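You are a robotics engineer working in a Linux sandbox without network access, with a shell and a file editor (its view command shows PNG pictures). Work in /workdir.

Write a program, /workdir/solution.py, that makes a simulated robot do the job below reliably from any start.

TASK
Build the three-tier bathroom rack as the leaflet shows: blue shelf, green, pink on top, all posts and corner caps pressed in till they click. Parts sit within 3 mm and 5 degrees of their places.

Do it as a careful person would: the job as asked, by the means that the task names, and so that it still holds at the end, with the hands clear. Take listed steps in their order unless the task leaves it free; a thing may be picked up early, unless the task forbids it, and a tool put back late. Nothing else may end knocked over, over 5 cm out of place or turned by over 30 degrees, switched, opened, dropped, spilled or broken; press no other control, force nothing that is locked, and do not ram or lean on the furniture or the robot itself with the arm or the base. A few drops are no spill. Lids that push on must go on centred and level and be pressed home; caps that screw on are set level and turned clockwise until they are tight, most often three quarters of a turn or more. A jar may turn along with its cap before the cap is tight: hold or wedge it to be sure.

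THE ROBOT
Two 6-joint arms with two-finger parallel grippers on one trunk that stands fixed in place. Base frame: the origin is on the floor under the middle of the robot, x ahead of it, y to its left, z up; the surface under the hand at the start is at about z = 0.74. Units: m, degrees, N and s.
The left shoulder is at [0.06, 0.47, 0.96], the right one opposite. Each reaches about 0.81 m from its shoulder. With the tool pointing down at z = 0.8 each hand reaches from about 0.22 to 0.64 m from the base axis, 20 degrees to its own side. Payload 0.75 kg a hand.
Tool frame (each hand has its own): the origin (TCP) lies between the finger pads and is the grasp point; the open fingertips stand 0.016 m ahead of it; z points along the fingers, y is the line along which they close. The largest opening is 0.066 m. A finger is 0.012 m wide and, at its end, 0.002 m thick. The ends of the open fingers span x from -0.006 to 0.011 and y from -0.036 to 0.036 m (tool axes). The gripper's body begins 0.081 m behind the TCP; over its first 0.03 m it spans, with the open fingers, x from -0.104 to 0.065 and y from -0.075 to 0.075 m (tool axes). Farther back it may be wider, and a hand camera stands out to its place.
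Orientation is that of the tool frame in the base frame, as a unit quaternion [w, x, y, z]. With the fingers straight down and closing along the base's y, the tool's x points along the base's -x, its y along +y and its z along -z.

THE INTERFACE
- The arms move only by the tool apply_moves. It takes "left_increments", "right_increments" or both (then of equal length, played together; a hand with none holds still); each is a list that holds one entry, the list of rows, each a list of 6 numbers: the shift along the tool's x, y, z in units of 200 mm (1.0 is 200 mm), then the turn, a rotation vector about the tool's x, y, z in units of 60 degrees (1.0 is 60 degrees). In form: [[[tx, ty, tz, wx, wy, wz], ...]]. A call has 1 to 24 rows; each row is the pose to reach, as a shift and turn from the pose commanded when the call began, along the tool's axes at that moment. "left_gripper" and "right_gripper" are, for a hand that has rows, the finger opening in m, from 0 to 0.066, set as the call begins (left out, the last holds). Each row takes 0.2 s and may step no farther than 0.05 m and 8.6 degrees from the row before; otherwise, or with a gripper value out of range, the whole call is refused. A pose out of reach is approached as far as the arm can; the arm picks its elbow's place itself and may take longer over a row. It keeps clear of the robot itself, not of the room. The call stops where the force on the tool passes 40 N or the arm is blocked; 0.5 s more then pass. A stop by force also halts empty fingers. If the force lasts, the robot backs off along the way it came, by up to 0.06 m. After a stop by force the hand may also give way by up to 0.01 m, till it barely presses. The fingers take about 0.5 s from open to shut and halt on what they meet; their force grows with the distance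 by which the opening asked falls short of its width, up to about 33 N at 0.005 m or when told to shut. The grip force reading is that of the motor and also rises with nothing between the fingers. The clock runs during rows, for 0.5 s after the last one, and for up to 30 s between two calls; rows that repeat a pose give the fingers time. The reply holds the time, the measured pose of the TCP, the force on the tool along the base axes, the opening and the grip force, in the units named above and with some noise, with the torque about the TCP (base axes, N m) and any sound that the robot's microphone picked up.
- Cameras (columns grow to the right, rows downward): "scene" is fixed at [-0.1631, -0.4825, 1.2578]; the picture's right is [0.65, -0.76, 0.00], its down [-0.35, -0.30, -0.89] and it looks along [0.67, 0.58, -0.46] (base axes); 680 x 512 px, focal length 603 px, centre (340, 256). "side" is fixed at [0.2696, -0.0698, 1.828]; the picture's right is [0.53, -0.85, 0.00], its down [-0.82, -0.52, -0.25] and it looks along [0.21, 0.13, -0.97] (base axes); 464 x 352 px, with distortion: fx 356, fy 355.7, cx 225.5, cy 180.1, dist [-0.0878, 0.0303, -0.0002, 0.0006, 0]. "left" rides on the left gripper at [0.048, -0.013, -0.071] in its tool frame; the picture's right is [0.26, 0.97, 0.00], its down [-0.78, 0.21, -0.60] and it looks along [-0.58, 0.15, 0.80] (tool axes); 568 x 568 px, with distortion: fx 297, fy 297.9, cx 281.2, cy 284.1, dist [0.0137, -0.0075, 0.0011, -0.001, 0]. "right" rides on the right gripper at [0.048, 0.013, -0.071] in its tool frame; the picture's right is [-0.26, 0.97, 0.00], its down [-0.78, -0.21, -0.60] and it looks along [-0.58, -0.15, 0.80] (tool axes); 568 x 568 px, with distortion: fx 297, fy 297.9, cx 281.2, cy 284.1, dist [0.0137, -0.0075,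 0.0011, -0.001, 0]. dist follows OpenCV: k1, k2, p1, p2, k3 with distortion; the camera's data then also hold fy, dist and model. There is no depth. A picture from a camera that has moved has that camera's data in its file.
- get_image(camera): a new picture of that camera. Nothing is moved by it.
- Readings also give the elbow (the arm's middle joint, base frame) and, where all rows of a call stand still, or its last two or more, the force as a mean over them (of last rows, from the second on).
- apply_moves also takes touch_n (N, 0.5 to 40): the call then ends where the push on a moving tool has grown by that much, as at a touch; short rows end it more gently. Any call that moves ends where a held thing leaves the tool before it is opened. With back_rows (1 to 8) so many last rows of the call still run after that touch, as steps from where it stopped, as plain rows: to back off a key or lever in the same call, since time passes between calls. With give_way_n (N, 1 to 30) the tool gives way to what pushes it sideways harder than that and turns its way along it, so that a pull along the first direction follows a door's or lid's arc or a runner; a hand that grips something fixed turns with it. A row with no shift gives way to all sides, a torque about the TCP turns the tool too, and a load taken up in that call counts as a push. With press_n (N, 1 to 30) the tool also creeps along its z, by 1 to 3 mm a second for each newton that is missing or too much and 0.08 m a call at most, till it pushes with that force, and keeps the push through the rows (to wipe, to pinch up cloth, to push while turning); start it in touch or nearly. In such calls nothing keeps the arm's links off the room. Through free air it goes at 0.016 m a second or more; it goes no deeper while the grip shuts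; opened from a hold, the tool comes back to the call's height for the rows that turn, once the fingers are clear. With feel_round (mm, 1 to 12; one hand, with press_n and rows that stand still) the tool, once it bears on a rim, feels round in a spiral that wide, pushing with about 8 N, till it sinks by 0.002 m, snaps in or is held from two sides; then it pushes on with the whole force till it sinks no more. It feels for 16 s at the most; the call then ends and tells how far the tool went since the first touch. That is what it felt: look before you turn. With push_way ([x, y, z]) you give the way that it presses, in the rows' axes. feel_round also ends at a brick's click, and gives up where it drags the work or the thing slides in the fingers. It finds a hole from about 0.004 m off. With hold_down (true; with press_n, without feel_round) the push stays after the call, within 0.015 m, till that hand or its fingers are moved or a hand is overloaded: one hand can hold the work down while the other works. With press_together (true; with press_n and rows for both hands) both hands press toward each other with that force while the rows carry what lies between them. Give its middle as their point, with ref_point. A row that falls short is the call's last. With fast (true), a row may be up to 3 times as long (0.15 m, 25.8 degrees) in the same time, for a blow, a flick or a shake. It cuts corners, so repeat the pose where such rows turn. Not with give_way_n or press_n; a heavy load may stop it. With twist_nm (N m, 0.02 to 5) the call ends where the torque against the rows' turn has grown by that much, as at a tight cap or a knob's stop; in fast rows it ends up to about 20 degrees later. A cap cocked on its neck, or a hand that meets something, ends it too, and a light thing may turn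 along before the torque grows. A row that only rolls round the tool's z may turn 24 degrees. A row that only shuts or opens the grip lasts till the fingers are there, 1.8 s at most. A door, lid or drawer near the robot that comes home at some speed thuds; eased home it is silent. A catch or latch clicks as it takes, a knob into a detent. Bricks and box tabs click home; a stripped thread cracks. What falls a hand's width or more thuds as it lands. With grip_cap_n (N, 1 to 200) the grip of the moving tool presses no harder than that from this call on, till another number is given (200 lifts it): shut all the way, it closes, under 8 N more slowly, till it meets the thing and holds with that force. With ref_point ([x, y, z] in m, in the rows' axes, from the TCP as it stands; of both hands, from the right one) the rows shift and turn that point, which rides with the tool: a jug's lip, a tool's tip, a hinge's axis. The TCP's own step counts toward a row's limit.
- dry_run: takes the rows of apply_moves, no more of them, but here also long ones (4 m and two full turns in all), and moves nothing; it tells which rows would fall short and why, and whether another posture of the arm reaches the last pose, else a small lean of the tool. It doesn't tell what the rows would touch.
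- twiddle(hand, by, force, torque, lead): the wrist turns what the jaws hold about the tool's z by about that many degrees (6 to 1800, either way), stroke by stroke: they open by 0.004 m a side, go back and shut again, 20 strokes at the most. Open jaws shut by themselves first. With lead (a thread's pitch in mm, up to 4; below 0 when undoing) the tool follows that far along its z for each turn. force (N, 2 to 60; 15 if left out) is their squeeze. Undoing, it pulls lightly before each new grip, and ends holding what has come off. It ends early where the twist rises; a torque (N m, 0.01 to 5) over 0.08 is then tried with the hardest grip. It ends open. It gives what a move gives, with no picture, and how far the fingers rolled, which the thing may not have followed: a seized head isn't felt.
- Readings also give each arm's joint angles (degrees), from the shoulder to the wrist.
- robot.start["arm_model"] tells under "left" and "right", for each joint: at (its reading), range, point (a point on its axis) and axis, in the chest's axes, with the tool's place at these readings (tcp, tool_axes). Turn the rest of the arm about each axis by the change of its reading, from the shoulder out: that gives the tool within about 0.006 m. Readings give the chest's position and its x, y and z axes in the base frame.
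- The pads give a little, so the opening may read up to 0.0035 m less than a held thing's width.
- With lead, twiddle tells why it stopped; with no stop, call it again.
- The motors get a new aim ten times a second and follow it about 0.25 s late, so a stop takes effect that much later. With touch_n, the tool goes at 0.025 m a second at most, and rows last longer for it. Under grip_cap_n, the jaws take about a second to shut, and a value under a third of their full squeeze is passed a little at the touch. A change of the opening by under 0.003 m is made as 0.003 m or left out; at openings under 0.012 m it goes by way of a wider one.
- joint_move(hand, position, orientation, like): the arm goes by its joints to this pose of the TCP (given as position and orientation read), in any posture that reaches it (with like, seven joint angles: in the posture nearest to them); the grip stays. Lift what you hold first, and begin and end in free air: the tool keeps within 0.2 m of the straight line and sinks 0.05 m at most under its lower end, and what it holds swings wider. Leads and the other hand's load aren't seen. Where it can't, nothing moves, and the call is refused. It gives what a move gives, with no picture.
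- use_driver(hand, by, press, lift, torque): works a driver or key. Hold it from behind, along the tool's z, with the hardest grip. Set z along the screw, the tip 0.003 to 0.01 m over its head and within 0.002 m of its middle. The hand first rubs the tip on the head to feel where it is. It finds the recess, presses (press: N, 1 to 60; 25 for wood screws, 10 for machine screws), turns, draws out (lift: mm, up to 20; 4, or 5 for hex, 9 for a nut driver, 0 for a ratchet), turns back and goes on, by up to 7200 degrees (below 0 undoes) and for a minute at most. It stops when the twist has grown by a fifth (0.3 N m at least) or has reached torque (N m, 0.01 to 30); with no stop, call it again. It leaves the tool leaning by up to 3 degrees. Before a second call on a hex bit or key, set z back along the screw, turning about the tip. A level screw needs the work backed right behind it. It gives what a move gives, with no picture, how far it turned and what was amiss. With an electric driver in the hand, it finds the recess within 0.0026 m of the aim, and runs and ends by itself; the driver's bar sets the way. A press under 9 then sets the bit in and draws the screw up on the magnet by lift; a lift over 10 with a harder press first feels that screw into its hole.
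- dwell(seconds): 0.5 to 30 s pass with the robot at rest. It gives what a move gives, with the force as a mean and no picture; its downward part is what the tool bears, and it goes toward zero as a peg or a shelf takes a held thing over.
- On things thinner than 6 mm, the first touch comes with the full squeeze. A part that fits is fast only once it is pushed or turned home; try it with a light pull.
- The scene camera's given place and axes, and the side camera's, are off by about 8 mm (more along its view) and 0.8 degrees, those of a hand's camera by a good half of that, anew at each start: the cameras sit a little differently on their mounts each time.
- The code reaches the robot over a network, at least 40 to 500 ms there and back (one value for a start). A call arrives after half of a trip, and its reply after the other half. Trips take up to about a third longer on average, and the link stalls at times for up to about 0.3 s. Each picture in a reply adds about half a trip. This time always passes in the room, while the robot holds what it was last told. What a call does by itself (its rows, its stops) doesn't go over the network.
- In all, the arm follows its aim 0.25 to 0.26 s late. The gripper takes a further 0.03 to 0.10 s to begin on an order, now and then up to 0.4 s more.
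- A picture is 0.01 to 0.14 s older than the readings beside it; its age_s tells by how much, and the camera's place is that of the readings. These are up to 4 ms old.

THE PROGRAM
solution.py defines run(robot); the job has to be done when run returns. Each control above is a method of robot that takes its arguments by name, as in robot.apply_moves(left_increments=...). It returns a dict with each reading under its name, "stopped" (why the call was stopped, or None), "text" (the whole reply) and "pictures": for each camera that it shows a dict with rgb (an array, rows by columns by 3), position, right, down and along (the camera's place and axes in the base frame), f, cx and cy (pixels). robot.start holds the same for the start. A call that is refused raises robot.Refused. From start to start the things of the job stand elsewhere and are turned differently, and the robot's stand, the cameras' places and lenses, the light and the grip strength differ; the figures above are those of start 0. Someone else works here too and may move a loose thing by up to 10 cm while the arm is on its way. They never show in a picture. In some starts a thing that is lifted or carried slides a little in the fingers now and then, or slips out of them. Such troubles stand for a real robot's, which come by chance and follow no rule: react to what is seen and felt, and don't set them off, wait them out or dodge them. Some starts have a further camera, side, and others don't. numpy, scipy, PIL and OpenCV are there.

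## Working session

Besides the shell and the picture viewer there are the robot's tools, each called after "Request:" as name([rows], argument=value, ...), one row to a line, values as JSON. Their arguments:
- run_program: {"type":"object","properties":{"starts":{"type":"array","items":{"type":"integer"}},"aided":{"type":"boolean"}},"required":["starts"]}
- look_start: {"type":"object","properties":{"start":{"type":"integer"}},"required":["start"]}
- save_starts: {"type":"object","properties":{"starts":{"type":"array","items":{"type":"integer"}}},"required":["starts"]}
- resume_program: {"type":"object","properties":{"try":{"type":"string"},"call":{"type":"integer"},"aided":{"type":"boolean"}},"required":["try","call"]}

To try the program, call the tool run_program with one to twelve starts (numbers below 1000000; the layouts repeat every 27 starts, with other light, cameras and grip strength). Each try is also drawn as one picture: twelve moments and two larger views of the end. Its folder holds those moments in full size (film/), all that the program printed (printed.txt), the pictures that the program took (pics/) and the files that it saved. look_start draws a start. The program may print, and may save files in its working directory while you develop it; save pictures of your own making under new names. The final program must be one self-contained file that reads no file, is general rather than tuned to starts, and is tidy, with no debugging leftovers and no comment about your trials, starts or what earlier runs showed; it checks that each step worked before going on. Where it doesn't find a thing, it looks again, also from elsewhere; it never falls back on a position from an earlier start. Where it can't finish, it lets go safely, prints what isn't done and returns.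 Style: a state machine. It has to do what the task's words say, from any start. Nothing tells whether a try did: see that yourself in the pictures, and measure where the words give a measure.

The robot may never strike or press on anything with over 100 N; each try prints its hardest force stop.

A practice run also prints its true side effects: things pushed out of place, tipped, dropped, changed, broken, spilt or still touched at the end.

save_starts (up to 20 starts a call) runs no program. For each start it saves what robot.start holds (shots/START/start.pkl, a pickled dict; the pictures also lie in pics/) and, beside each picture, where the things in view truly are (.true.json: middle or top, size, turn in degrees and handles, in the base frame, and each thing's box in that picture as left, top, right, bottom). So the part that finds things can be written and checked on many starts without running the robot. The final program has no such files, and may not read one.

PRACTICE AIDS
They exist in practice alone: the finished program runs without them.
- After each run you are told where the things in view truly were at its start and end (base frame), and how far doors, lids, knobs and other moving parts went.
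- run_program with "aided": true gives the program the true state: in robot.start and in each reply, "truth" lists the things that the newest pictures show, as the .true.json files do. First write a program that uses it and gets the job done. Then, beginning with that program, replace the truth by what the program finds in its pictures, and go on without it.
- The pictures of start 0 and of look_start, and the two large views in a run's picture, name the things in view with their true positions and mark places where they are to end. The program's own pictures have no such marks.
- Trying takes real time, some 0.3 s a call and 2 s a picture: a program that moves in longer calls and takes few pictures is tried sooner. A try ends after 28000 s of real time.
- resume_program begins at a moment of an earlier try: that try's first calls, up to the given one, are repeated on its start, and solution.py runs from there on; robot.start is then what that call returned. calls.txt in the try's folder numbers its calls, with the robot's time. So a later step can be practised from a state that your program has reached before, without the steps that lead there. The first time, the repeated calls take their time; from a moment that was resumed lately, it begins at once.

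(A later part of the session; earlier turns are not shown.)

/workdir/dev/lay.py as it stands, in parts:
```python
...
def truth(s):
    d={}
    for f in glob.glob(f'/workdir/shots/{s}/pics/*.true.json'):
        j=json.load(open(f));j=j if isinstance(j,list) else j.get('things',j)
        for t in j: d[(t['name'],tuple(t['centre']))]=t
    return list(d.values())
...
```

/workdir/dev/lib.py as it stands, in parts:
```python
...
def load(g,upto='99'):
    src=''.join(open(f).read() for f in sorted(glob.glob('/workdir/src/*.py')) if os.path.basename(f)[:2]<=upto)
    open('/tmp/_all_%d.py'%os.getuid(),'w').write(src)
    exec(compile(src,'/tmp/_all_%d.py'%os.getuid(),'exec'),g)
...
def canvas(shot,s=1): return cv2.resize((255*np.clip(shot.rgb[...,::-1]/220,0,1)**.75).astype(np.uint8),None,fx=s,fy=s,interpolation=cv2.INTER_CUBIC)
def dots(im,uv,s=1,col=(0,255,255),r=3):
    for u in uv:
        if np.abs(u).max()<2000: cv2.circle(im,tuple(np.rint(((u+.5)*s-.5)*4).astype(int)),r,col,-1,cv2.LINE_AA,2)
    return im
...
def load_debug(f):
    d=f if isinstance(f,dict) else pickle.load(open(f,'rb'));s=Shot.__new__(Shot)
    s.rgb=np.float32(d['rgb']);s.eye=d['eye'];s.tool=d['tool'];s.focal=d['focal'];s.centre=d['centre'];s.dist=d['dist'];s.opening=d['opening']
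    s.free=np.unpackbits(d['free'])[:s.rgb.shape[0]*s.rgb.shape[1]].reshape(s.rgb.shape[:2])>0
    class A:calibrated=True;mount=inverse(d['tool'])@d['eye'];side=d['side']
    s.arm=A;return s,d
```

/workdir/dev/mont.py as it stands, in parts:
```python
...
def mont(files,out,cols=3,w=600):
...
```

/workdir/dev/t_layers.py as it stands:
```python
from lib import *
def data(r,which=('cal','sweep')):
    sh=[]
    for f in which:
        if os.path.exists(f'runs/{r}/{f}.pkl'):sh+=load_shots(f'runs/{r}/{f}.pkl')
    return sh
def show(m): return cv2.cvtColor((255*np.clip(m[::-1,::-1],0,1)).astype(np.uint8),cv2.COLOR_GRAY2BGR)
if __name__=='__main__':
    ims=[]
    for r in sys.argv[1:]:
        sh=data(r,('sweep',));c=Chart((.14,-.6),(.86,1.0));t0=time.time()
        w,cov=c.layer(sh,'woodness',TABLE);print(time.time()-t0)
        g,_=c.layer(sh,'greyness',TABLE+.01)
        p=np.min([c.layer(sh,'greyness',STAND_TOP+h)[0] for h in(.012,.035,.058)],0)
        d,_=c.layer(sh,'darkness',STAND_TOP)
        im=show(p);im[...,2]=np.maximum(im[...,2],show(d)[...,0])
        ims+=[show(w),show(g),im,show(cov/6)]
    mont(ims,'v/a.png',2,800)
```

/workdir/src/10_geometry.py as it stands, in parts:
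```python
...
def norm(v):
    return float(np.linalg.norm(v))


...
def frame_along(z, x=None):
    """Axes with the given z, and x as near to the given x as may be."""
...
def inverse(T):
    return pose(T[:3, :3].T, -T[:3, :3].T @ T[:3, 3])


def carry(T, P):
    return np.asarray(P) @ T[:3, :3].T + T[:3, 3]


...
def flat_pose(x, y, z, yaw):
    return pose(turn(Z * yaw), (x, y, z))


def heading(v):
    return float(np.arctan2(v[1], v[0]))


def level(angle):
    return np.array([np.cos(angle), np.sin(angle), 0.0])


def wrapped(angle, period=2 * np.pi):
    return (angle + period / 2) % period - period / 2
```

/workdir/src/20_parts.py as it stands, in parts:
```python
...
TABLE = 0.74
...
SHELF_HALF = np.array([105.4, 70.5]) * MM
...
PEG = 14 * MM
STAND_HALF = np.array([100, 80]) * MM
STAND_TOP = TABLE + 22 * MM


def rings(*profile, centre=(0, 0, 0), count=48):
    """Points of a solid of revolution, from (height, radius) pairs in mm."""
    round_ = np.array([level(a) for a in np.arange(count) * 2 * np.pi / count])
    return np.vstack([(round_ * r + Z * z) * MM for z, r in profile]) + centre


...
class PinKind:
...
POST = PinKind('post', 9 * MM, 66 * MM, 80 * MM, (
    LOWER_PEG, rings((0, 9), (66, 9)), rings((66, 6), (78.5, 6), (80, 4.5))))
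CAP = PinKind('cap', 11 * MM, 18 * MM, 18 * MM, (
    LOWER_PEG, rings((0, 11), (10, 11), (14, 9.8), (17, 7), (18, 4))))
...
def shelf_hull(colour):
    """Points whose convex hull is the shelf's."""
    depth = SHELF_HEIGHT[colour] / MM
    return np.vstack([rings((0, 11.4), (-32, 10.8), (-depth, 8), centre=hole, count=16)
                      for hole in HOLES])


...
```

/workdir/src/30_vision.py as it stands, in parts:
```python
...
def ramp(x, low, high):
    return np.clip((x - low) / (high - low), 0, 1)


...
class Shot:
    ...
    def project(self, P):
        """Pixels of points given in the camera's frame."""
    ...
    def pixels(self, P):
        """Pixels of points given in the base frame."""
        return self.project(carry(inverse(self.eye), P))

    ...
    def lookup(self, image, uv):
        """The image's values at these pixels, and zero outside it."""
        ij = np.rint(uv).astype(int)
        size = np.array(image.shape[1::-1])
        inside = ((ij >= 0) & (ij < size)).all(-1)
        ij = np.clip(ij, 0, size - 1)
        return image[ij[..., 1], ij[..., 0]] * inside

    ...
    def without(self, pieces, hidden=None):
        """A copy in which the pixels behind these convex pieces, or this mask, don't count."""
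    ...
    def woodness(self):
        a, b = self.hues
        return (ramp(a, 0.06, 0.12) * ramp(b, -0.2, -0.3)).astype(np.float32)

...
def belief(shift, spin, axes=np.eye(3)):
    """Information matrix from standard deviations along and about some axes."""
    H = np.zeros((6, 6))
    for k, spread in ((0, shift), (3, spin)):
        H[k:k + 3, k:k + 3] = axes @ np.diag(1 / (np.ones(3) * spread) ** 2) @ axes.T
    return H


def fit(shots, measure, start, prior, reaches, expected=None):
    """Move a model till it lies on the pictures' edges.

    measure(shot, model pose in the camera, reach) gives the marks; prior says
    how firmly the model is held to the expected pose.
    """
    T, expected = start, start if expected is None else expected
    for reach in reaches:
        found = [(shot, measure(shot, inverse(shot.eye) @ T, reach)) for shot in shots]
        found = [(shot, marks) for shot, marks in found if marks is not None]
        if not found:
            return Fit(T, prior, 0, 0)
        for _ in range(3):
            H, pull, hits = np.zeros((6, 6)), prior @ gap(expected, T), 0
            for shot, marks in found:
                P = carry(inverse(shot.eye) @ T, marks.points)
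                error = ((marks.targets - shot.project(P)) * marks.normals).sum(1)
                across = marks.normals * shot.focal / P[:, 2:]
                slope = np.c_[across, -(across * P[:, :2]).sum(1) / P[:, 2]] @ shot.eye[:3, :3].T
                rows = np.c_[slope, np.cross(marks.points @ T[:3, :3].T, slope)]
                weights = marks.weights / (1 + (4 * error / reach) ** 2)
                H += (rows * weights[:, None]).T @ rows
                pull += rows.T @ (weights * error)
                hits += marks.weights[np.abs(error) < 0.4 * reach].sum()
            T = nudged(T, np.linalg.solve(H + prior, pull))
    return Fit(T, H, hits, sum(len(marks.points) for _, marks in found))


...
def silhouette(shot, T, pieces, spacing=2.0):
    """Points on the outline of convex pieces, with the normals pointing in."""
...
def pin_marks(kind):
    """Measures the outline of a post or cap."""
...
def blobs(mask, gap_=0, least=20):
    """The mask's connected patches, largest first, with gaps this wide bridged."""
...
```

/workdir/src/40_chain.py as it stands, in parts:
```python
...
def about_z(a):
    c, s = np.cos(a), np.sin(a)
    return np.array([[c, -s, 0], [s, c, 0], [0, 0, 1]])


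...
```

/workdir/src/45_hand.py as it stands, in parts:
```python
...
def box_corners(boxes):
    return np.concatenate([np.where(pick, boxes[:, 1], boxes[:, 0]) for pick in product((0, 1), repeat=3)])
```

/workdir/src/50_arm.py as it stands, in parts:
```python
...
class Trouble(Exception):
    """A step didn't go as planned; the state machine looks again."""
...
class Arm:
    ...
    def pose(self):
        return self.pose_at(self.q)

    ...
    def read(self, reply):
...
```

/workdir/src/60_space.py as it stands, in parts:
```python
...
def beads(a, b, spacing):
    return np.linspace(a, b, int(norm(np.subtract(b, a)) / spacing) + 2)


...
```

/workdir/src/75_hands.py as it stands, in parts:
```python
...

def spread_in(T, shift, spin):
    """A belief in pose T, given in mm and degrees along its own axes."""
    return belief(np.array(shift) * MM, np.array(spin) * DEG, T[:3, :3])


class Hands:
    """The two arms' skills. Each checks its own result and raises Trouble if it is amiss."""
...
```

View /workdir/v/a.png

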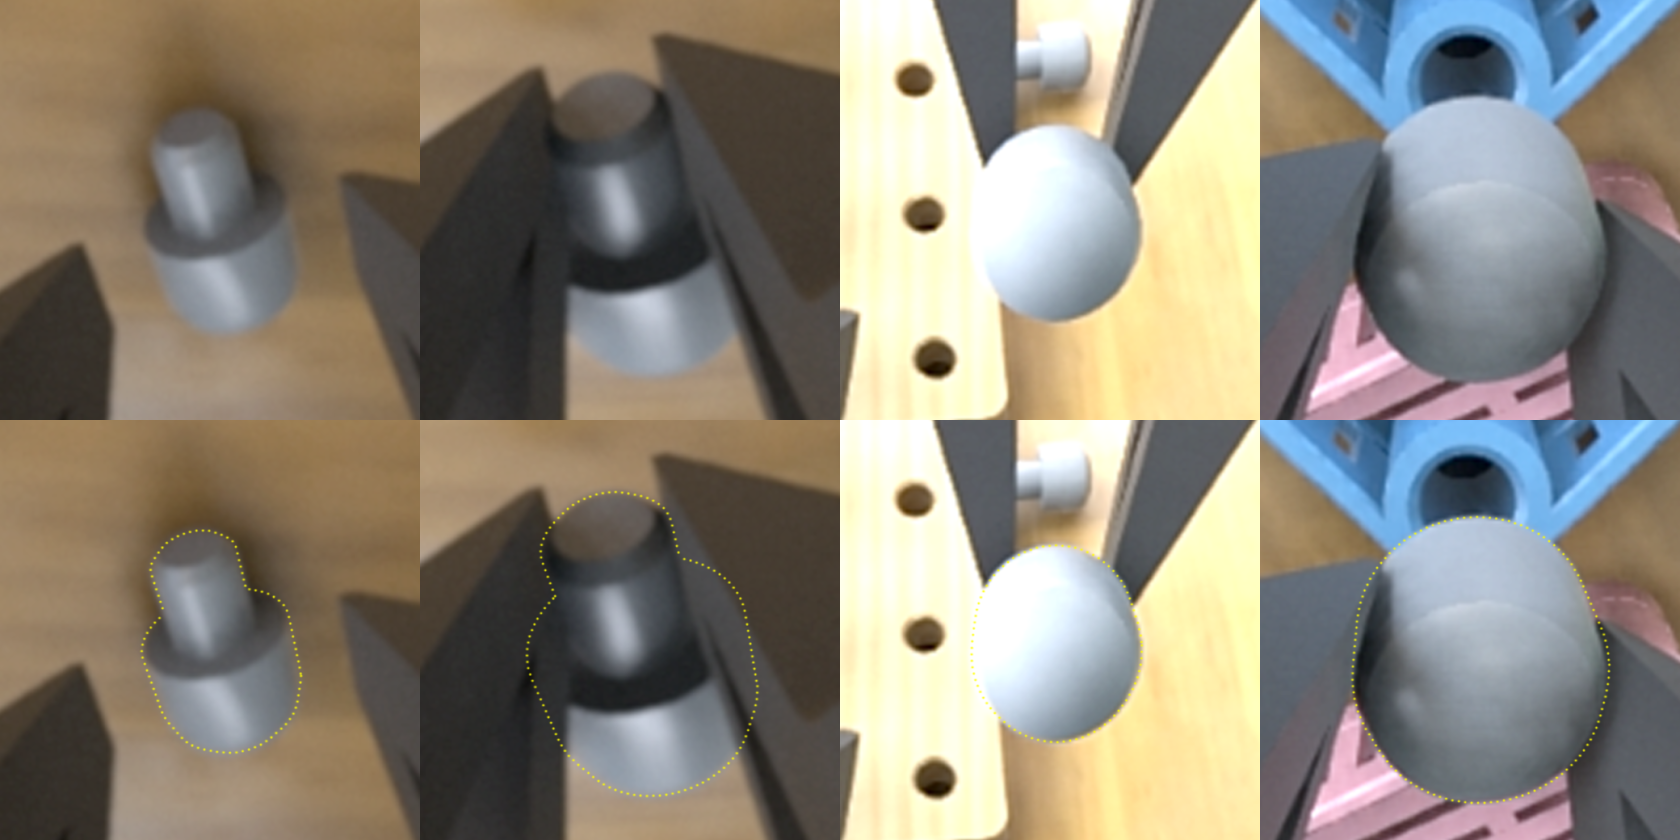

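```bash
cd /workdir; python3 - <<'EOF'
p='/workdir/src/30_vision.py';s=open(p).read()
s=s.replace("""        return (ramp(a, 0.06, 0.12) * ramp(b, -0.2, -0.3)).astype(np.float32)""","""        return (ramp(a, 0.04, 0.1) * ramp(a - b, 0.24, 0.4) * ramp(b, -0.12, -0.2)).astype(np.float32)""")
open(p,'w').write(s)
EOF
cat > src/72_chart.py <<'EOF'
# ------------------------------------------------------- charting the table

CELL = 2 * MM


def blurred(layer, width):
    return cv2.GaussianBlur(layer, (0, 0), width / CELL)


def clearest(shots, point, count):
    """The pictures that show a point from nearest by."""
    showing = [shot for shot in shots if shot.lookup(shot.free, shot.pixels(point))]
    return sorted(showing, key=lambda shot: norm(shot.eye[:3, 3] - point))[:count]


def lying(kind, middle, yaw):
    """The pose of a pin that lies with its middle at a point."""
    return pose(frame_along(level(yaw), -Z), middle - (kind.top - PEG) / 2 * level(yaw))


def footprint(kind, yaw):
    """A filter that answers to a lying pin with nothing grey round it."""
    half = int((kind.top + PEG) / 2 / CELL) + 6
    inside = np.zeros((2 * half + 1,) * 2, np.uint8)
    for piece in kind.pieces:
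        corners = carry(lying(kind, np.zeros(3), yaw), piece)[:, 1::-1] / CELL + half
        cv2.fillConvexPoly(inside, cv2.convexHull(np.rint(16 * corners).astype(np.int32)), 1, shift=4)
    around = cv2.dilate(inside, np.ones((7, 7), np.uint8)) - inside
    return np.float32(inside / inside.sum() - around / around.sum())


class Chart:
    """Lays what many pictures show on level planes over a patch of the table."""

    def __init__(self, shots, low, high):
        self.shots, self.low = shots, np.array(low[:2], float)
        self.xs, self.ys = (np.arange(low[k], high[k], CELL) for k in (0, 1))
        self.cells = np.stack(np.broadcast_arrays(self.xs[:, None], self.ys, 0.0), -1)

    def layer(self, feature, height):
        """Each cell's mean of a feature over the pictures, the near and steep ones counting most."""
        total, cover = np.zeros((2, *self.cells.shape[:2]), np.float32)
        for shot in self.shots:
            eye = shot.eye[:3, 3]
            near = np.ix_(np.abs(self.xs - eye[0]) < 0.5, np.abs(self.ys - eye[1]) < 0.5)
            P = carry(inverse(shot.eye), self.cells[near] + height * Z)
            uv = shot.project(P)
            weight = shot.lookup(shot.free, uv) * (P[..., 2] > 0.05) * (
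                0.1 * max(eye[2] - height, 0) / np.linalg.norm(P, axis=-1) ** 3)
            total[near] += weight * shot.lookup(getattr(shot, feature), uv)
            cover[near] += weight
        return total / (cover + 0.03), cover > 0.15

    def within(self, T, half):
        """The cells inside a rectangle."""
        return (np.abs(carry(inverse(T), self.cells + T[2, 3] * Z)[..., :2]) < half).all(-1)

    def hide(self, pieces):
        self.shots = [shot.without(pieces) for shot in self.shots]

    def room(self):
        """The table's front edge, the wall on its left, and points on the leaflet's foot."""
        wood, seen = self.layer('woodness', TABLE)
        rows = (wood > 0.5).sum(1) > 0.4 / CELL
        columns = (wood[rows] > 0.5).sum(0) > 0.06 / CELL
        if not rows.any() or not columns.any():
            raise Trouble('the table is not seen')
        front, wall = self.xs[rows].min(), self.ys[columns].max()
        white = self.layer('greyness', TABLE)[0] > 0.7
        white &= (self.cells[..., 0] > front + 0.2) & (np.abs(self.cells[..., 1] - wall + 0.55) < 0.5)
        sheets = blobs(cv2.morphologyEx(np.uint8(white), cv2.MORPH_OPEN, np.ones((1, 25), np.uint8)), 10, 600)
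        foot = [self.cells[sheet[:, j].argmax(), j] for sheet in sheets[:1] for j in np.flatnonzero(sheet.any(0))[::5]]
        return front, wall, np.reshape(foot, (-1, 3)) + TABLE * Z

    def stand(self, free):
        """The stand's pose, from its pattern of posts and empty holes."""
        posts = np.min([self.layer('greyness', STAND_TOP + height)[0] for height in (0.012, 0.035, 0.058)], 0)
        spots = np.maximum(posts, self.layer('darkness', STAND_TOP)[0])
        spots = (blurred(spots, 3 * MM) - blurred(spots, 12 * MM)) * free
        margin, best = int(0.11 / CELL), (0, None)
        padded = np.pad(np.minimum(spots, 0.4), margin)
        for yaw in np.arange(0, 180, 1.0) * DEG:
            offsets = np.rint(SOCKETS @ about_z(yaw).T / CELL).astype(int) + margin
            score = sum(padded[i:i + len(self.xs), j:j + len(self.ys)] for i, j, _ in offsets) / len(SOCKETS)
            if score.max() > best[0]:
                x, y, _ = self.cells[np.unravel_index(score.argmax(), score.shape)]
                best = score.max(), flat_pose(x, y, STAND_TOP, yaw)
        print('    stand score', best[0])
        if best[0] < 0.2:
            raise Trouble('the stand is not seen')
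        return best[1]

    def standing_pin(self, kind, seat):
        """The pin that stands in this seat, or None."""
        expected = pose(None, seat)
        shots = clearest(self.shots, carry(expected, kind.body / 2 * Z), 5)
        found = fit(shots, pin_marks(kind), expected, spread_in(expected, (3, 3, 2), (1.5, 1.5, 0.1)), (6, 4, 3, 2))
        axis = carry(found.pose, beads(0.2 * kind.body * Z, kind.body * Z, 0.01))
        grey = [shot.lookup(shot.greyness, uv)[shot.lookup(shot.free, uv)] for shot in shots
                for uv in [shot.pixels(axis)]]
        grey = np.concatenate([[0], *grey]).mean()
        print('    standing', round(found.share, 2), round(grey, 2), len(shots), gap(found.pose, expected)[:3] / MM)
        return Pin(kind, found.pose) if found.share > 0.35 and grey > 0.75 else None

    def lying_pins(self, floor, free, kinds=(POST, CAP)):
        """The posts and caps that lie on a level floor, within the free cells."""
        grey, pins = self.layer('greyness', floor + 0.01)[0] * free, []
        for kind in kinds:
            yaws = np.arange(24) * np.pi / (24 if kind is POST else 12)
            filters = [footprint(kind, yaw) for yaw in yaws]
            rest = np.float32(grey)
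            for _ in range(12):
                scores = np.array([cv2.filter2D(rest, -1, pattern) for pattern in filters])
                k, i, j = np.unravel_index(scores.argmax(), scores.shape)
                if scores[k, i, j] < (0.5 if kind is POST else 0.33):
                    break
                middle = self.cells[i, j] + (floor + kind.radius) * Z
                shots = clearest(self.shots, middle, 4)
                guesses = [lying(kind, middle, yaws[k] + n * np.pi / 2) for n in range(1 if kind is POST else 4)]
                found = max((fit(shots, pin_marks(kind), T, spread_in(T, (1.5, 4, 4), (25, 2, 0.1)), (6, 5, 4, 3, 2, 1.5))
                             for T in guesses), key=lambda found: found.share)
                print('    lying', kind.name, middle, round(scores[k, i, j], 2), round(found.share, 2), len(shots))
                covered = self.within(flat_pose(*middle, yaws[k]), ((kind.top + PEG) / 2, kind.radius + 2 * MM))
                rest[covered] = 0
                if found.share > 0.55:
                    pins.append(Pin(kind, found.pose))
                    grey[covered] = 0
        return pins
EOF
python3 - <<'EOF'
p='/workdir/src/20_parts.py';s=open(p).read()
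s=s.replace("STAND_TOP = TABLE + 22 * MM\n","STAND_TOP = TABLE + 22 * MM\nSOCKETS = np.array([(x, y, 0) for x in (-78, -26, 26, 78) for y in (-58, 0, 58)]) * MM\n")
open(p,'w').write(s)
p='/workdir/src/75_hands.py';s=open(p).read()
blk='''def spread_in(T, shift, spin):
    """A belief in pose T, given in mm and degrees along its own axes."""
    return belief(np.array(shift) * MM, np.array(spin) * DEG, T[:3, :3])


'''
s=s.replace(blk,'');open(p,'w').write(s)
p='/workdir/src/30_vision.py';s=open(p).read()
s=s.replace("def fit(shots,",blk+"def fit(shots,");open(p,'w').write(s)
EOF
cat > dev/t_map.py <<'EOF'
from t_layers import *
for r in sys.argv[1:]:
    print(r);sh=data(r,('sweep',));tr=pickle.load(open(f'runs/{r}/truth.pkl','rb'))[0];shelves=pickle.load(open(f'runs/{r}/errors.pkl','rb'))[1]
    t0=time.time();c=Chart(sh,(.14,-.6),(.86,1.0));front,wall,foot=c.room();print(front,wall,foot[[0,len(foot)//2,-1]].ravel(),time.time()-t0)
    free=(c.cells[...,0]>front)&(c.cells[...,1]<wall-.005)&(c.cells[...,0]<np.interp(c.cells[...,1],foot[:,1],foot[:,0]-.004,1,1))
    for T in shelves.values():free&=~c.within(T,SHELF_HALF)
    c.hide([carry(T,shelf_hull(k)) for k,T in shelves.items()])
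    S=c.stand(free);st=[t for t in tr if t['name']=='post stand'][0];print(S[:2,3]*1000-np.array(st['centre'][:2])*1000,wrapped(heading(S[:3,0])/DEG-st['yaw'],180),time.time()-t0)
    posts=[p for p in(c.standing_pin(POST,x) for x in carry(S,SOCKETS)) if p];print(time.time()-t0)
    c.hide([carry(p.pose,piece) for p in posts for piece in POST.pieces[1:]]+[carry(S,box_corners(np.array([[[*-STAND_HALF,-.022],[*STAND_HALF,0]]])))])
    pins=c.lying_pins(TABLE,free&~c.within(S,STAND_HALF));print(time.time()-t0)
    for p in posts+pins:
        t=min([t for t in tr if p.kind.name in t['name'] and 'stand' not in t['name']],key=lambda t:norm(p.middle-t['centre']))
        print('  ',p.kind.name,(p.middle-t['centre'])*1000,'' if p.upright else round(wrapped(heading(-p.pose[:3,2])/DEG-t['yaw'],360)))
EOF
python3 dev/t_map.py 024_start0 024_start6 024_start8 024_start18
```

```text
024_start0
0.2500000000000001 0.6940000000000012 [ 0.75 -0.11  0.74  0.74  0.12  0.74  0.84  0.35  0.74] 1.1050465106964111
    stand score 0.40000007
[4. 1.] -3.0 3.2049601078033447
    standing 0.87 0.97 4 [5.07 3.99 0.64]
    standing 0.91 0.95 3 [4.42 0.96 0.54]
    standing 0.0 0.0 2 [ 0.35 -0.75  0.13]
    standing 0.79 0.97 4 [2.22 4.57 0.58]
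    standing 0.78 0.97 4 [1.61 1.96 0.25]
    standing 0.0 0.0 4 [ 0.82 -0.56  0.04]
    standing 0.76 0.97 5 [-0.42  5.75  0.67]
    standing 0.81 0.97 5 [-1.34  2.45  0.6 ]
    standing 0.0 0.0 3 [0. 0. 0.]
    standing 0.75 0.97 5 [-3.45  6.24  0.6 ]
    standing 0.84 0.97 5 [-4.25  2.89  0.77]
    standing 0.0 0.0 5 [ 0.05 -2.72 -0.03]
3.5788660049438477
    lying cap [ 0.32 -0.23  0.75] 0.85 0.85 2
    lying cap [ 0.36 -0.28  0.75] 0.84 0.87 1
    lying cap [ 0.32 -0.09  0.75] 0.84 0.87 3
    lying cap [0.32 0.   0.75] 0.83 0.9 4
    lying cap [ 0.65 -0.11  0.75] 0.4 0.07 3
    lying cap [0.26 0.68 0.75] 0.38 0.1 4
    lying cap [ 0.62 -0.1   0.75] 0.37 0.01 3
    lying cap [0.86 0.68 0.75] 0.34 0.16 4
7.960538387298584
   post [5.02 2.65 0.64] 
   post [4.3  2.51 0.54] 
   post [4.56 2.5  0.58] 
   post [3.92 2.72 0.25] 
   post [4.2  2.84 0.66] 
   post [4.39 2.53 0.6 ] 
   post [3.7  3.52 0.6 ] 
   post [3.9  2.23 0.77] 
   cap [4.5  0.9  1.07] 1
   cap [4.16 1.34 0.6 ] -1
   cap [3.46 1.07 1.16] 1
   cap [2.94 0.07 1.65] 0
024_start6
0.2440000000000001 0.6980000000000012 [ 0.74 -0.13  0.74  0.73  0.08  0.74  0.72  0.29  0.74] 0.9775552749633789
    stand score 0.40000007
[0. 1.] -1.0 3.0340399742126465
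    standing 0.84 0.95 3 [ 4.52  4.95 -1.4 ]
    standing 0.34 0.94 3 [6.19 4.07 0.85]
    standing 0.0 0.02 3 [-0.28 -0.33 -0.  ]
    standing 0.64 0.97 4 [ 2.67  5.78 -1.16]
    standing 0.6 0.95 3 [2.8  3.1  0.24]
    standing 0.0 0.02 4 [ 0.11 -0.26  0.11]
    standing 0.66 0.97 4 [ 0.74  5.47 -0.87]
    standing 0.59 0.95 3 [0.62 3.04 0.45]
    standing 0.0 0.0 5 [0. 0. 0.]
    standing 0.68 0.97 5 [-1.17  5.36 -0.84]
    standing 0.54 0.97 5 [-1.05  4.75  0.12]
    standing 0.0 0.02 5 [0.38 0.23 0.21]
3.4046382904052734
    lying post [ 0.25 -0.43  0.75] 0.52 0.31 1
    lying cap [ 0.45 -0.3   0.75] 0.82 0.57 4
    lying cap [ 0.64 -0.03  0.75] 0.74 0.59 4
    lying cap [ 0.64 -0.13  0.75] 0.71 0.74 3
    lying cap [ 0.42 -0.26  0.75] 0.58 0.55 4
    lying cap [0.26 0.68 0.75] 0.54 0.11 4
    lying cap [ 0.25 -0.26  0.75] 0.41 0.05 1
    lying cap [ 0.25 -0.37  0.75] 0.41 0.08 1
    lying cap [ 0.25 -0.34  0.75] 0.44 0.12 1
    lying cap [0.29 0.69 0.75] 0.38 0.13 4
    lying cap [0.32 0.69 0.75] 0.37 0.11 4
    lying cap [ 0.25 -0.23  0.75] 0.37 0.06 2
    lying cap [ 0.25 -0.19  0.75] 0.37 0.1 2
9.223180294036865
   post [ 2.41  4.14 -1.4 ] 
   post [ 1.85  4.6  -1.16] 
   post [2.09 4.18 0.24] 
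   post [ 1.17  4.19 -0.87] 
   post [1.4  3.65 0.45] 
   post [ 0.55  4.77 -0.84] 
   post [0.83 4.91 0.11] 
   cap [ 2.64  2.93 -1.47] 90
   cap [-0.89  5.6  -0.87] 3
   cap [ 0.74  4.91 -1.27] 1
   cap [ 3.75  3.65 -0.69] 2
024_start8
0.2460000000000001 0.7880000000000013 [ 0.76 -0.1   0.74  0.64  0.11  0.74  0.64  0.32  0.74] 0.9974775314331055
    stand score 0.40000007
[-2. -6.] -3.0 3.134350061416626
    standing 0.72 0.96 4 [3.54 5.69 0.84]
    standing 0.78 0.93 2 [2.7  4.09 0.77]
    standing 0.0 0.0 3 [0. 0. 0.]
    standing 0.56 0.95 3 [ 0.83  6.58 -0.02]
    standing 0.63 0.95 3 [0.62 3.53 0.1 ]
    standing 0.0 0.0 4 [0. 0. 0.]
    standing 0.36 0.95 3 [-0.17  6.12 -0.13]
    standing 0.76 0.95 3 [-1.48  3.9  -0.05]
    standing 0.0 0.0 3 [0. 0. 0.]
    standing 0.5 0.97 5 [-2.36  5.23  1.49]
    standing 0.57 0.97 4 [-3.87  3.86  0.3 ]
    standing 0.03 0.0 4 [-2.47  1.21  1.88]
3.493104934692383
    lying post [0.86 0.78 0.75] 0.51 0.26 4
    lying cap [ 0.31 -0.19  0.75] 0.85 0.63 3
    lying cap [ 0.57 -0.16  0.75] 0.84 0.76 3
    lying cap [ 0.58 -0.02  0.75] 0.78 0.58 4
    lying cap [ 0.34 -0.1   0.75] 0.78 0.5 3
    lying cap [0.26 0.77 0.75] 0.57 0.16 3
    lying cap [ 0.26 -0.58  0.75] 0.56 0.37 1
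    lying cap [0.67 0.33 0.75] 0.43 0.22 4
    lying cap [ 0.42 -0.48  0.75] 0.42 0.28 2
    lying cap [ 0.39 -0.47  0.75] 0.44 0.2 3
    lying cap [ 0.35 -0.47  0.75] 0.42 0.28 1
    lying cap [ 0.32 -0.47  0.75] 0.43 0.31 1
    lying cap [ 0.29 -0.49  0.75] 0.53 0.36 1
9.322045803070068
   post [-3.08 -2.76  0.83] 
   post [-3.35 -1.79  0.77] 
   post [-2.59 -2.75 -0.02] 
   post [-2.6  -2.34  0.1 ] 
   post [-1.44 -3.37 -0.13] 
   post [-2.24 -2.19 -0.05] 
   post [-0.67 -3.76  1.49] 
   post [-1.54 -2.5   0.3 ] 
   cap [-2.45 -1.03  1.  ] -1
   cap [-2.74 -3.63 -0.54] 0
   cap [-0.98 -3.8   1.83] 1
024_start18
0.2500000000000001 0.8380000000000013 [ 0.71 -0.03  0.74  0.71  0.18  0.74  0.74  0.38  0.74] 0.9291985034942627
    stand score 0.40000007
[ 1. -7.] -3.0 2.990431547164917
    standing 0.51 0.97 5 [3.03 6.3  0.67]
    standing 0.6 0.97 5 [3.85 4.1  0.64]
    standing 0.03 0.13 5 [ 1.39 -1.11  0.24]
    standing 0.49 0.97 5 [0.74 5.14 2.06]
    standing 0.63 0.97 5 [1.02 4.33 0.32]
    standing 0.02 0.17 5 [-0.07 -0.25  0.08]
    standing 0.76 0.97 5 [-1.43  5.63  0.26]
    standing 0.73 0.97 5 [-0.39  3.77  0.08]
    standing 0.04 0.28 4 [-1.64 -1.8   1.38]
    standing 0.31 0.97 5 [-2.62  4.38 -1.41]
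    standing 0.72 0.97 5 [-2.46  3.47  0.06]
    standing 0.07 0.18 4 [1.43 1.15 3.9 ]
3.443831443786621
    lying cap [0.53 0.1  0.75] 0.84 0.78 4
    lying cap [0.37 0.17 0.75] 0.82 0.78 4
    lying cap [ 0.45 -0.22  0.75] 0.81 0.52 4
    lying cap [ 0.62 -0.02  0.75] 0.8 0.66 4
    lying cap [0.75 0.38 0.75] 0.48 0.31 4
    lying cap [ 0.8  -0.04  0.75] 0.45 0.14 4
    lying cap [ 0.84 -0.04  0.75] 0.51 0.14 4
    lying cap [ 0.77 -0.04  0.75] 0.51 0.1 4
    lying cap [ 0.57 -0.42  0.75] 0.44 0.28 4
    lying cap [ 0.57 -0.45  0.75] 0.44 0.22 4
    lying cap [ 0.3  -0.43  0.75] 0.41 0.34 2
    lying cap [ 0.29 -0.46  0.75] 0.43 0.23 2
9.038819313049316
   post [ 0.65 -4.08  0.67] 
   post [ 1.51 -3.4   0.64] 
   post [ 1.46 -4.66  2.06] 
   post [ 1.16 -3.24  0.32] 
   post [ 1.56 -3.69  0.26] 
   post [ 1.58 -2.75  0.08] 
   post [ 2.37 -3.03  0.06] 
   cap [ 2.07 -3.68  0.04] -1
   cap [ 2.98 -2.68  0.67] -1
   cap [ 1.41 -4.62 -0.25] 0
```

```bash
cd /workdir; python3 - <<'EOF'
p='/workdir/src/72_chart.py';s=open(p).read()
s=s.replace('''def lying(kind, middle, yaw):''','''def agreed_pin(shots, kind, expected, prior):
    """Fit a pin in each picture by itself. Gives the mean share and the best of the poses."""
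    fits = [fit([shot], pin_marks(kind), expected, prior, (7, 5, 3, 2, 2)) for shot in shots]
    best = max(fits, key=lambda found: found.hits * found.share ** 2, default=None)
    return sum(found.hits for found in fits) / max(sum(found.count for found in fits), 30), best and best.pose


def lying(kind, middle, yaw):''')
s=s.replace("np.pad(np.minimum(spots, 0.4), margin)","np.pad(np.tanh(2 * spots), margin)")
s=s.replace("if best[0] < 0.2:","if best[0] < 0.45:")
i=s.index("    def standing_pin")
s=s[:i]+'''    def standing_pin(self, kind, seat):
        """The pin that stands in this seat, or None."""
        expected = pose(None, seat)
        shots = clearest(self.shots, carry(expected, kind.body / 2 * Z), 4)
        share, T = agreed_pin(shots, kind, expected, spread_in(expected, (3, 3, 1.5), (1, 1, 0.1)))
        axis = carry(expected, beads(0.2 * kind.body * Z, kind.body * Z, 0.01))
        grey = [shot.lookup(shot.greyness, uv)[shot.lookup(shot.free, uv)] for shot in shots
                for uv in [shot.pixels(axis)]]
        grey = np.concatenate([[0], *grey]).mean()
        print('    standing', round(share, 2), round(grey, 2), len(shots))
        return Pin(kind, T) if share > 0.4 and grey > 0.7 else None

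    def lying_pins(self, floor, free, kinds=(POST, CAP)):
        """The posts and caps that lie on a level floor, with their middles in the free cells."""
        grey, pins = self.layer('greyness', floor + 0.01)[0], []
        for kind in kinds:
            yaws = np.arange(24) * np.pi / (24 if kind is POST else 12)
            scores = np.array([cv2.filter2D(grey, -1, footprint(kind, yaw)) for yaw in yaws]) * free
            for _ in range(10):
                k, i, j = np.unravel_index(scores.argmax(), scores.shape)
                if scores[k, i, j] < (0.5 if kind is POST else 0.35):
                    break
                middle = self.cells[i, j] + (floor + kind.radius) * Z
                shots = clearest(self.shots, middle, 3)
                guesses = [lying(kind, middle, yaws[k] + n * np.pi / 2) for n in range(1 if kind is POST else 4)]
                share, T = max((agreed_pin(shots, kind, T, spread_in(T, (1, 4, 4), (25, 1.5, 0.1))) for T in guesses),
                               key=lambda option: option[0])
                print('    lying', kind.name, middle, round(scores[k, i, j], 2), round(share, 2), len(shots))
                covered = self.within(flat_pose(*middle, yaws[k]), ((kind.top + PEG) / 2 + 4 * MM, 0.016))
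                scores[:, covered] = 0
                if share > 0.55:
                    pins.append(Pin(kind, T))
                    free = free & ~covered
        return pins
'''
open(p,'w').write(s)
EOF
python3 dev/t_map.py 024_start0 024_start6 024_start8 024_start18 | grep -v "   post"
```

```text
024_start0
0.2500000000000001 0.6940000000000012 [ 0.75 -0.11  0.74  0.74  0.12  0.74  0.84  0.35  0.74] 0.9861514568328857
    stand score 0.8271842
[4. 3.] 1.0 2.866283893585205
    standing 0.89 0.97 4
    standing 0.92 0.95 3
    standing 0.01 0.0 3
    standing 0.81 0.97 4
    standing 0.84 0.96 4
    standing 0.01 0.0 4
    standing 0.81 0.97 4
    standing 0.85 0.97 4
    standing 0.0 0.0 3
    standing 0.81 0.97 4
    standing 0.85 0.97 4
    standing 0.0 0.01 4
3.3016719818115234
    lying cap [ 0.32 -0.23  0.75] 0.85 0.93 2
    lying cap [ 0.36 -0.28  0.75] 0.84 0.97 1
    lying cap [ 0.32 -0.09  0.75] 0.84 0.95 3
    lying cap [0.32 0.   0.75] 0.83 0.95 3
    lying cap [ 0.25 -0.36  0.75] 0.46 0.25 1
    lying cap [ 0.64 -0.1   0.75] 0.37 0.01 2
4.908226490020752
   cap [4.24 0.76 0.39] 1
   cap [4.17 1.32 0.38] -1
   cap [3.64 1.19 0.75] 1
   cap [2.95 1.01 0.11] 0
024_start6
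0.2440000000000001 0.6980000000000012 [ 0.74 -0.13  0.74  0.73  0.08  0.74  0.72  0.29  0.74] 0.8609607219696045
    stand score 0.8176717
[2. 3.] 1.0 2.8340952396392822
    standing 0.89 0.95 3
    standing 0.8 0.94 3
    standing 0.0 0.01 3
    standing 0.79 0.97 4
    standing 0.9 0.95 3
    standing 0.0 0.04 3
    standing 0.73 0.97 4
    standing 0.81 0.95 3
    standing 0.0 0.0 4
    standing 0.76 0.96 4
    standing 0.88 0.97 4
    standing 0.0 0.01 4
3.287966251373291
    lying cap [ 0.45 -0.3   0.75] 0.82 0.96 3
    lying cap [ 0.64 -0.03  0.75] 0.74 0.84 3
    lying cap [ 0.64 -0.13  0.75] 0.72 0.85 3
    lying cap [ 0.42 -0.25  0.75] 0.71 0.9 3
    lying cap [ 0.25 -0.26  0.75] 0.49 0.16 1
    lying cap [ 0.25 -0.46  0.75] 0.39 0.18 1
    lying cap [ 0.25 -0.34  0.75] 0.36 0.15 1
4.977898359298706
   cap [3.65 2.61 0.24] 90
   cap [-2.    5.02 -0.09] 2
   cap [ 0.61  4.32 -0.14] 1
   cap [ 2.46  1.5  -0.38] -1
024_start8
0.2460000000000001 0.7880000000000013 [ 0.76 -0.1   0.74  0.64  0.11  0.74  0.64  0.32  0.74] 0.9069232940673828
    stand score 0.8261023
[-2. -4.] -2.0 2.8727264404296875
    standing 0.82 0.97 4
    standing 0.81 0.93 2
    standing 0.0 0.0 3
    standing 0.83 0.95 3
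    standing 0.85 0.95 3
    standing 0.01 0.0 4
    standing 0.76 0.95 3
    standing 0.92 0.95 3
    standing 0.0 0.01 3
    standing 0.83 0.97 4
    standing 0.9 0.97 4
    standing 0.02 0.01 4
3.2556722164154053
    lying cap [ 0.31 -0.19  0.75] 0.85 0.84 3
    lying cap [ 0.57 -0.16  0.75] 0.84 0.85 3
    lying cap [ 0.58 -0.02  0.75] 0.78 0.86 3
    lying cap [ 0.34 -0.1   0.75] 0.78 0.8 3
    lying cap [ 0.42 -0.48  0.75] 0.42 0.3 2
    lying cap [ 0.65 -0.1   0.75] 0.41 0.29 3
    lying cap [ 0.3  -0.48  0.75] 0.41 0.43 1
    lying cap [ 0.26 -0.58  0.75] 0.38 0.38 1
    lying cap [ 0.57 -0.46  0.75] 0.37 0.31 3
5.13104510307312
   cap [-2.54 -1.76  0.21] -1
   cap [-2.79 -3.79  0.16] 0
   cap [-0.44 -4.44  0.04] 1
   cap [-2.42 -0.92 -0.05] -1
024_start18
0.2500000000000001 0.8380000000000013 [ 0.71 -0.03  0.74  0.71  0.18  0.74  0.74  0.38  0.74] 0.9050443172454834
    stand score 0.8119584
[ 1. -3.] -1.0 2.838425874710083
    standing 0.8 0.97 4
    standing 0.85 0.96 4
    standing 0.01 0.03 4
    standing 0.79 0.96 4
    standing 0.85 0.97 4
    standing 0.0 0.0 4
    standing 0.89 0.97 4
    standing 0.88 0.97 4
    standing 0.07 0.3 4
    standing 0.88 0.96 4
    standing 0.89 0.96 4
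    standing 0.04 0.17 4
3.3093101978302
    lying cap [0.53 0.1  0.75] 0.85 0.92 3
    lying cap [0.37 0.17 0.75] 0.82 0.94 3
    lying cap [ 0.45 -0.22  0.75] 0.81 0.93 3
    lying cap [ 0.62 -0.02  0.75] 0.8 0.87 3
    lying cap [ 0.57 -0.42  0.75] 0.44 0.41 3
    lying cap [0.25 0.7  0.75] 0.43 0.22 1
    lying cap [ 0.3  -0.43  0.75] 0.41 0.4 2
    lying cap [ 0.42 -0.43  0.75] 0.41 0.31 3
    lying cap [ 0.57 -0.44  0.75] 0.38 0.32 3
    lying cap [0.75 0.38 0.75] 0.37 0.44 3
5.260029315948486
   cap [ 2.08 -3.79  0.08] 0
   cap [ 2.93 -2.97  0.2 ] -1
   cap [ 0.64 -2.21  0.25] -1
   cap [ 0.97 -4.5   0.08] 0
```

```bash
cd /workdir; cat > dev/t_capv.py <<'EOF'
from t_layers import *
cases=[];ims=[]
for r in ('024_start0','024_start6','024_start8','024_start18'):
    sh=data(r,('sweep',));tr=pickle.load(open(f'runs/{r}/truth.pkl','rb'))[0]
    for t in tr:
        if t['name']=='corner cap':
            m=np.array(t['centre']);best=None
            shots=clearest(sh,m,3)
            share,T=max((agreed_pin(shots,CAP,T,spread_in(T,(1,4,4),(25,1.5,.1))) for T in[lying(CAP,m,t['yaw']*DEG+n*np.pi/2) for n in range(4)]),key=lambda o:o[0])
            cases+=[(s,T) for s in shots]
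            if r=='024_start6' and m[1]<-.29:
                print(t)
                for s in shots:
                    f=fit([s],pin_marks(CAP),T,belief(2*MM,3*DEG),(5,3,2,2));c=s.pixels(m).astype(int);k=5
                    im=canvas(s,k);dots(im,s.pixels(carry(f.pose,silhouette(s,inverse(s.eye)@f.pose,CAP.pieces,2)[0])),k)
                    ims.append(cv2.getRectSubPix(im,(400,400),tuple(map(float,c*k))))
mont(ims,'v/a.png',3,400)
for n in(6,8,9):
    s,d=load_debug(f'runs/023_start4/d{n:03d}.pkl');cases+=[(s,d['found'])]*3
def rms(kind):
    e=[]
    for s,T in cases:
        f=fit([s],pin_marks(kind),T,spread_in(T,(1,4,4),(25,1.5,.1)),(5,3,2,2));C=inverse(s.eye)@f.pose;m=pin_marks(kind)(s,C,2)
        if m is not None:e+=list((np.minimum(np.abs(((m.targets-s.project(carry(C,m.points)))*m.normals).sum(1)),1.5))[m.weights>.5])
    return np.sqrt(np.mean(np.square(e)))
for name,prof in dict(old=((0,11),(10,11),(14,9.8),(17,7),(18,4)),a=((0,11),(14,11),(16,8.5),(17.4,5),(18,1)),b=((0,11),(13,11),(15.5,9.3),(17.2,6),(18,1)),c=((0,11),(14,11),(16,9.5),(17.4,6),(18,1)),d=((0,11),(12,11),(15,9.5),(17.2,5.5),(18,1)),e=((0,11),(12,11),(14.5,9),(17,4.8),(18,1))).items():
    print(name,rms(PinKind('cap',.011,.018,.018,(LOWER_PEG,rings(*prof)))))
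EOF
python3 dev/t_capv.py
```

```text
{'name': 'corner cap', 'centre': [0.45, -0.305, 0.751], 'size': [0.022, 0.022, 0.032], 'yaw': -160.0, 'tilt': 90, 'foot_top_z': [0.738, 0.763]}
old 0.456117156430967
a 0.5473418411677686
b 0.5089832202238973
c 0.5521978567319581
d 0.4940223507032177
e 0.579623227543334
```

View /workdir/v/a.png

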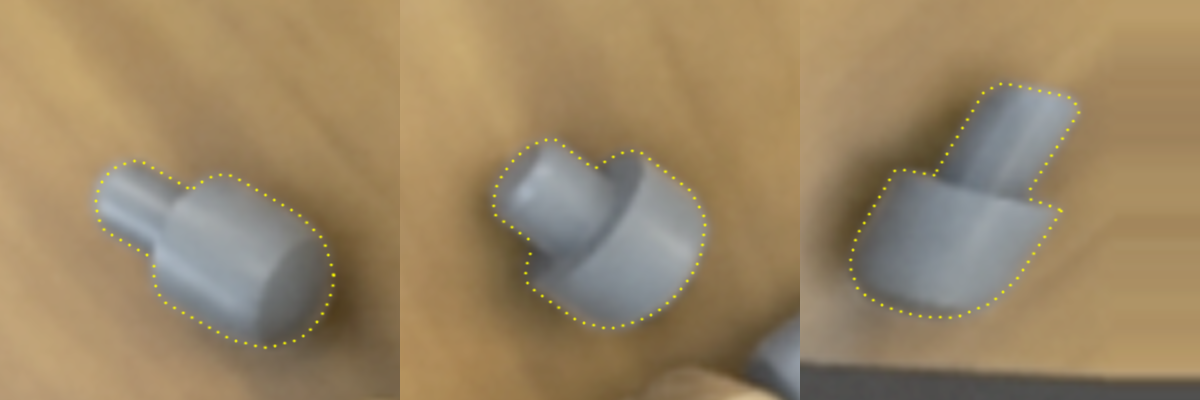

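```bash
cd /workdir; sed -i '/^for name,prof/,$d' dev/t_capv.py; cat >> dev/t_capv.py <<'EOF'
for r0,z1,r1,top in[(11,15,10,18),(11,15,9.5,18),(11,14,10,18),(11,14,9.5,18),(11,15,9,18),(11,16,9.5,18),(11,14.5,9.6,17.5),(11.3,14.5,9.6,18)]:
    prof=((0,r0),(z1,r1),(z1+(top-z1)*.55,r1*.68),(z1+(top-z1)*.9,r1*.33),(top,.5))
    print(r0,z1,r1,top,rms(PinKind('cap',.011,.018,.018,(LOWER_PEG,rings(*prof)))))
EOF
python3 dev/t_capv.py
```

```text
{'name': 'corner cap', 'centre': [0.45, -0.305, 0.751], 'size': [0.022, 0.022, 0.032], 'yaw': -160.0, 'tilt': 90, 'foot_top_z': [0.738, 0.763]}
11 15 10 18 0.566872512963612
11 15 9.5 18 0.6050170334814424
11 14 10 18 0.5824043001301964
11 14 9.5 18 0.6633273951233115
11 15 9 18 0.6712957469066356
11 16 9.5 18 0.6186445674460304
11 14.5 9.6 17.5 0.6363457410880967
11.3 14.5 9.6 18 0.5970004701319965
```

```bash
cd /workdir; sed -i '/^for r0,z1/,$d' dev/t_capv.py; cat >> dev/t_capv.py <<'EOF'
from scipy.optimize import minimize
cases=cases[::2]
def mk(x): return PinKind('cap',.011,.018,.018,(rings((-14,4.5),(-12.5,x[6]),(0,x[6])),rings((0,x[0]),(10,x[1]),(14,x[2]),(16.5,x[3]),(x[5],x[4]))))
x0=np.array([11,11,10,7.5,4,18,6.])
r=minimize(lambda x:rms(mk(x)),x0,method='Nelder-Mead',options=dict(maxfev=200,initial_simplex=np.vstack([x0,x0+np.diag([.3,.3,.5,.8,1,.5,.3])])));print(r.x,r.fun,rms(CAP))
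EOF
python3 dev/t_capv.py
```

```text
{'name': 'corner cap', 'centre': [0.45, -0.305, 0.751], 'size': [0.022, 0.022, 0.032], 'yaw': -160.0, 'tilt': 90, 'foot_top_z': [0.738, 0.763]}
[10.86 11.   10.03  8.26  4.17 18.07  5.94] 0.41637967238700074 0.4570653330440621
```

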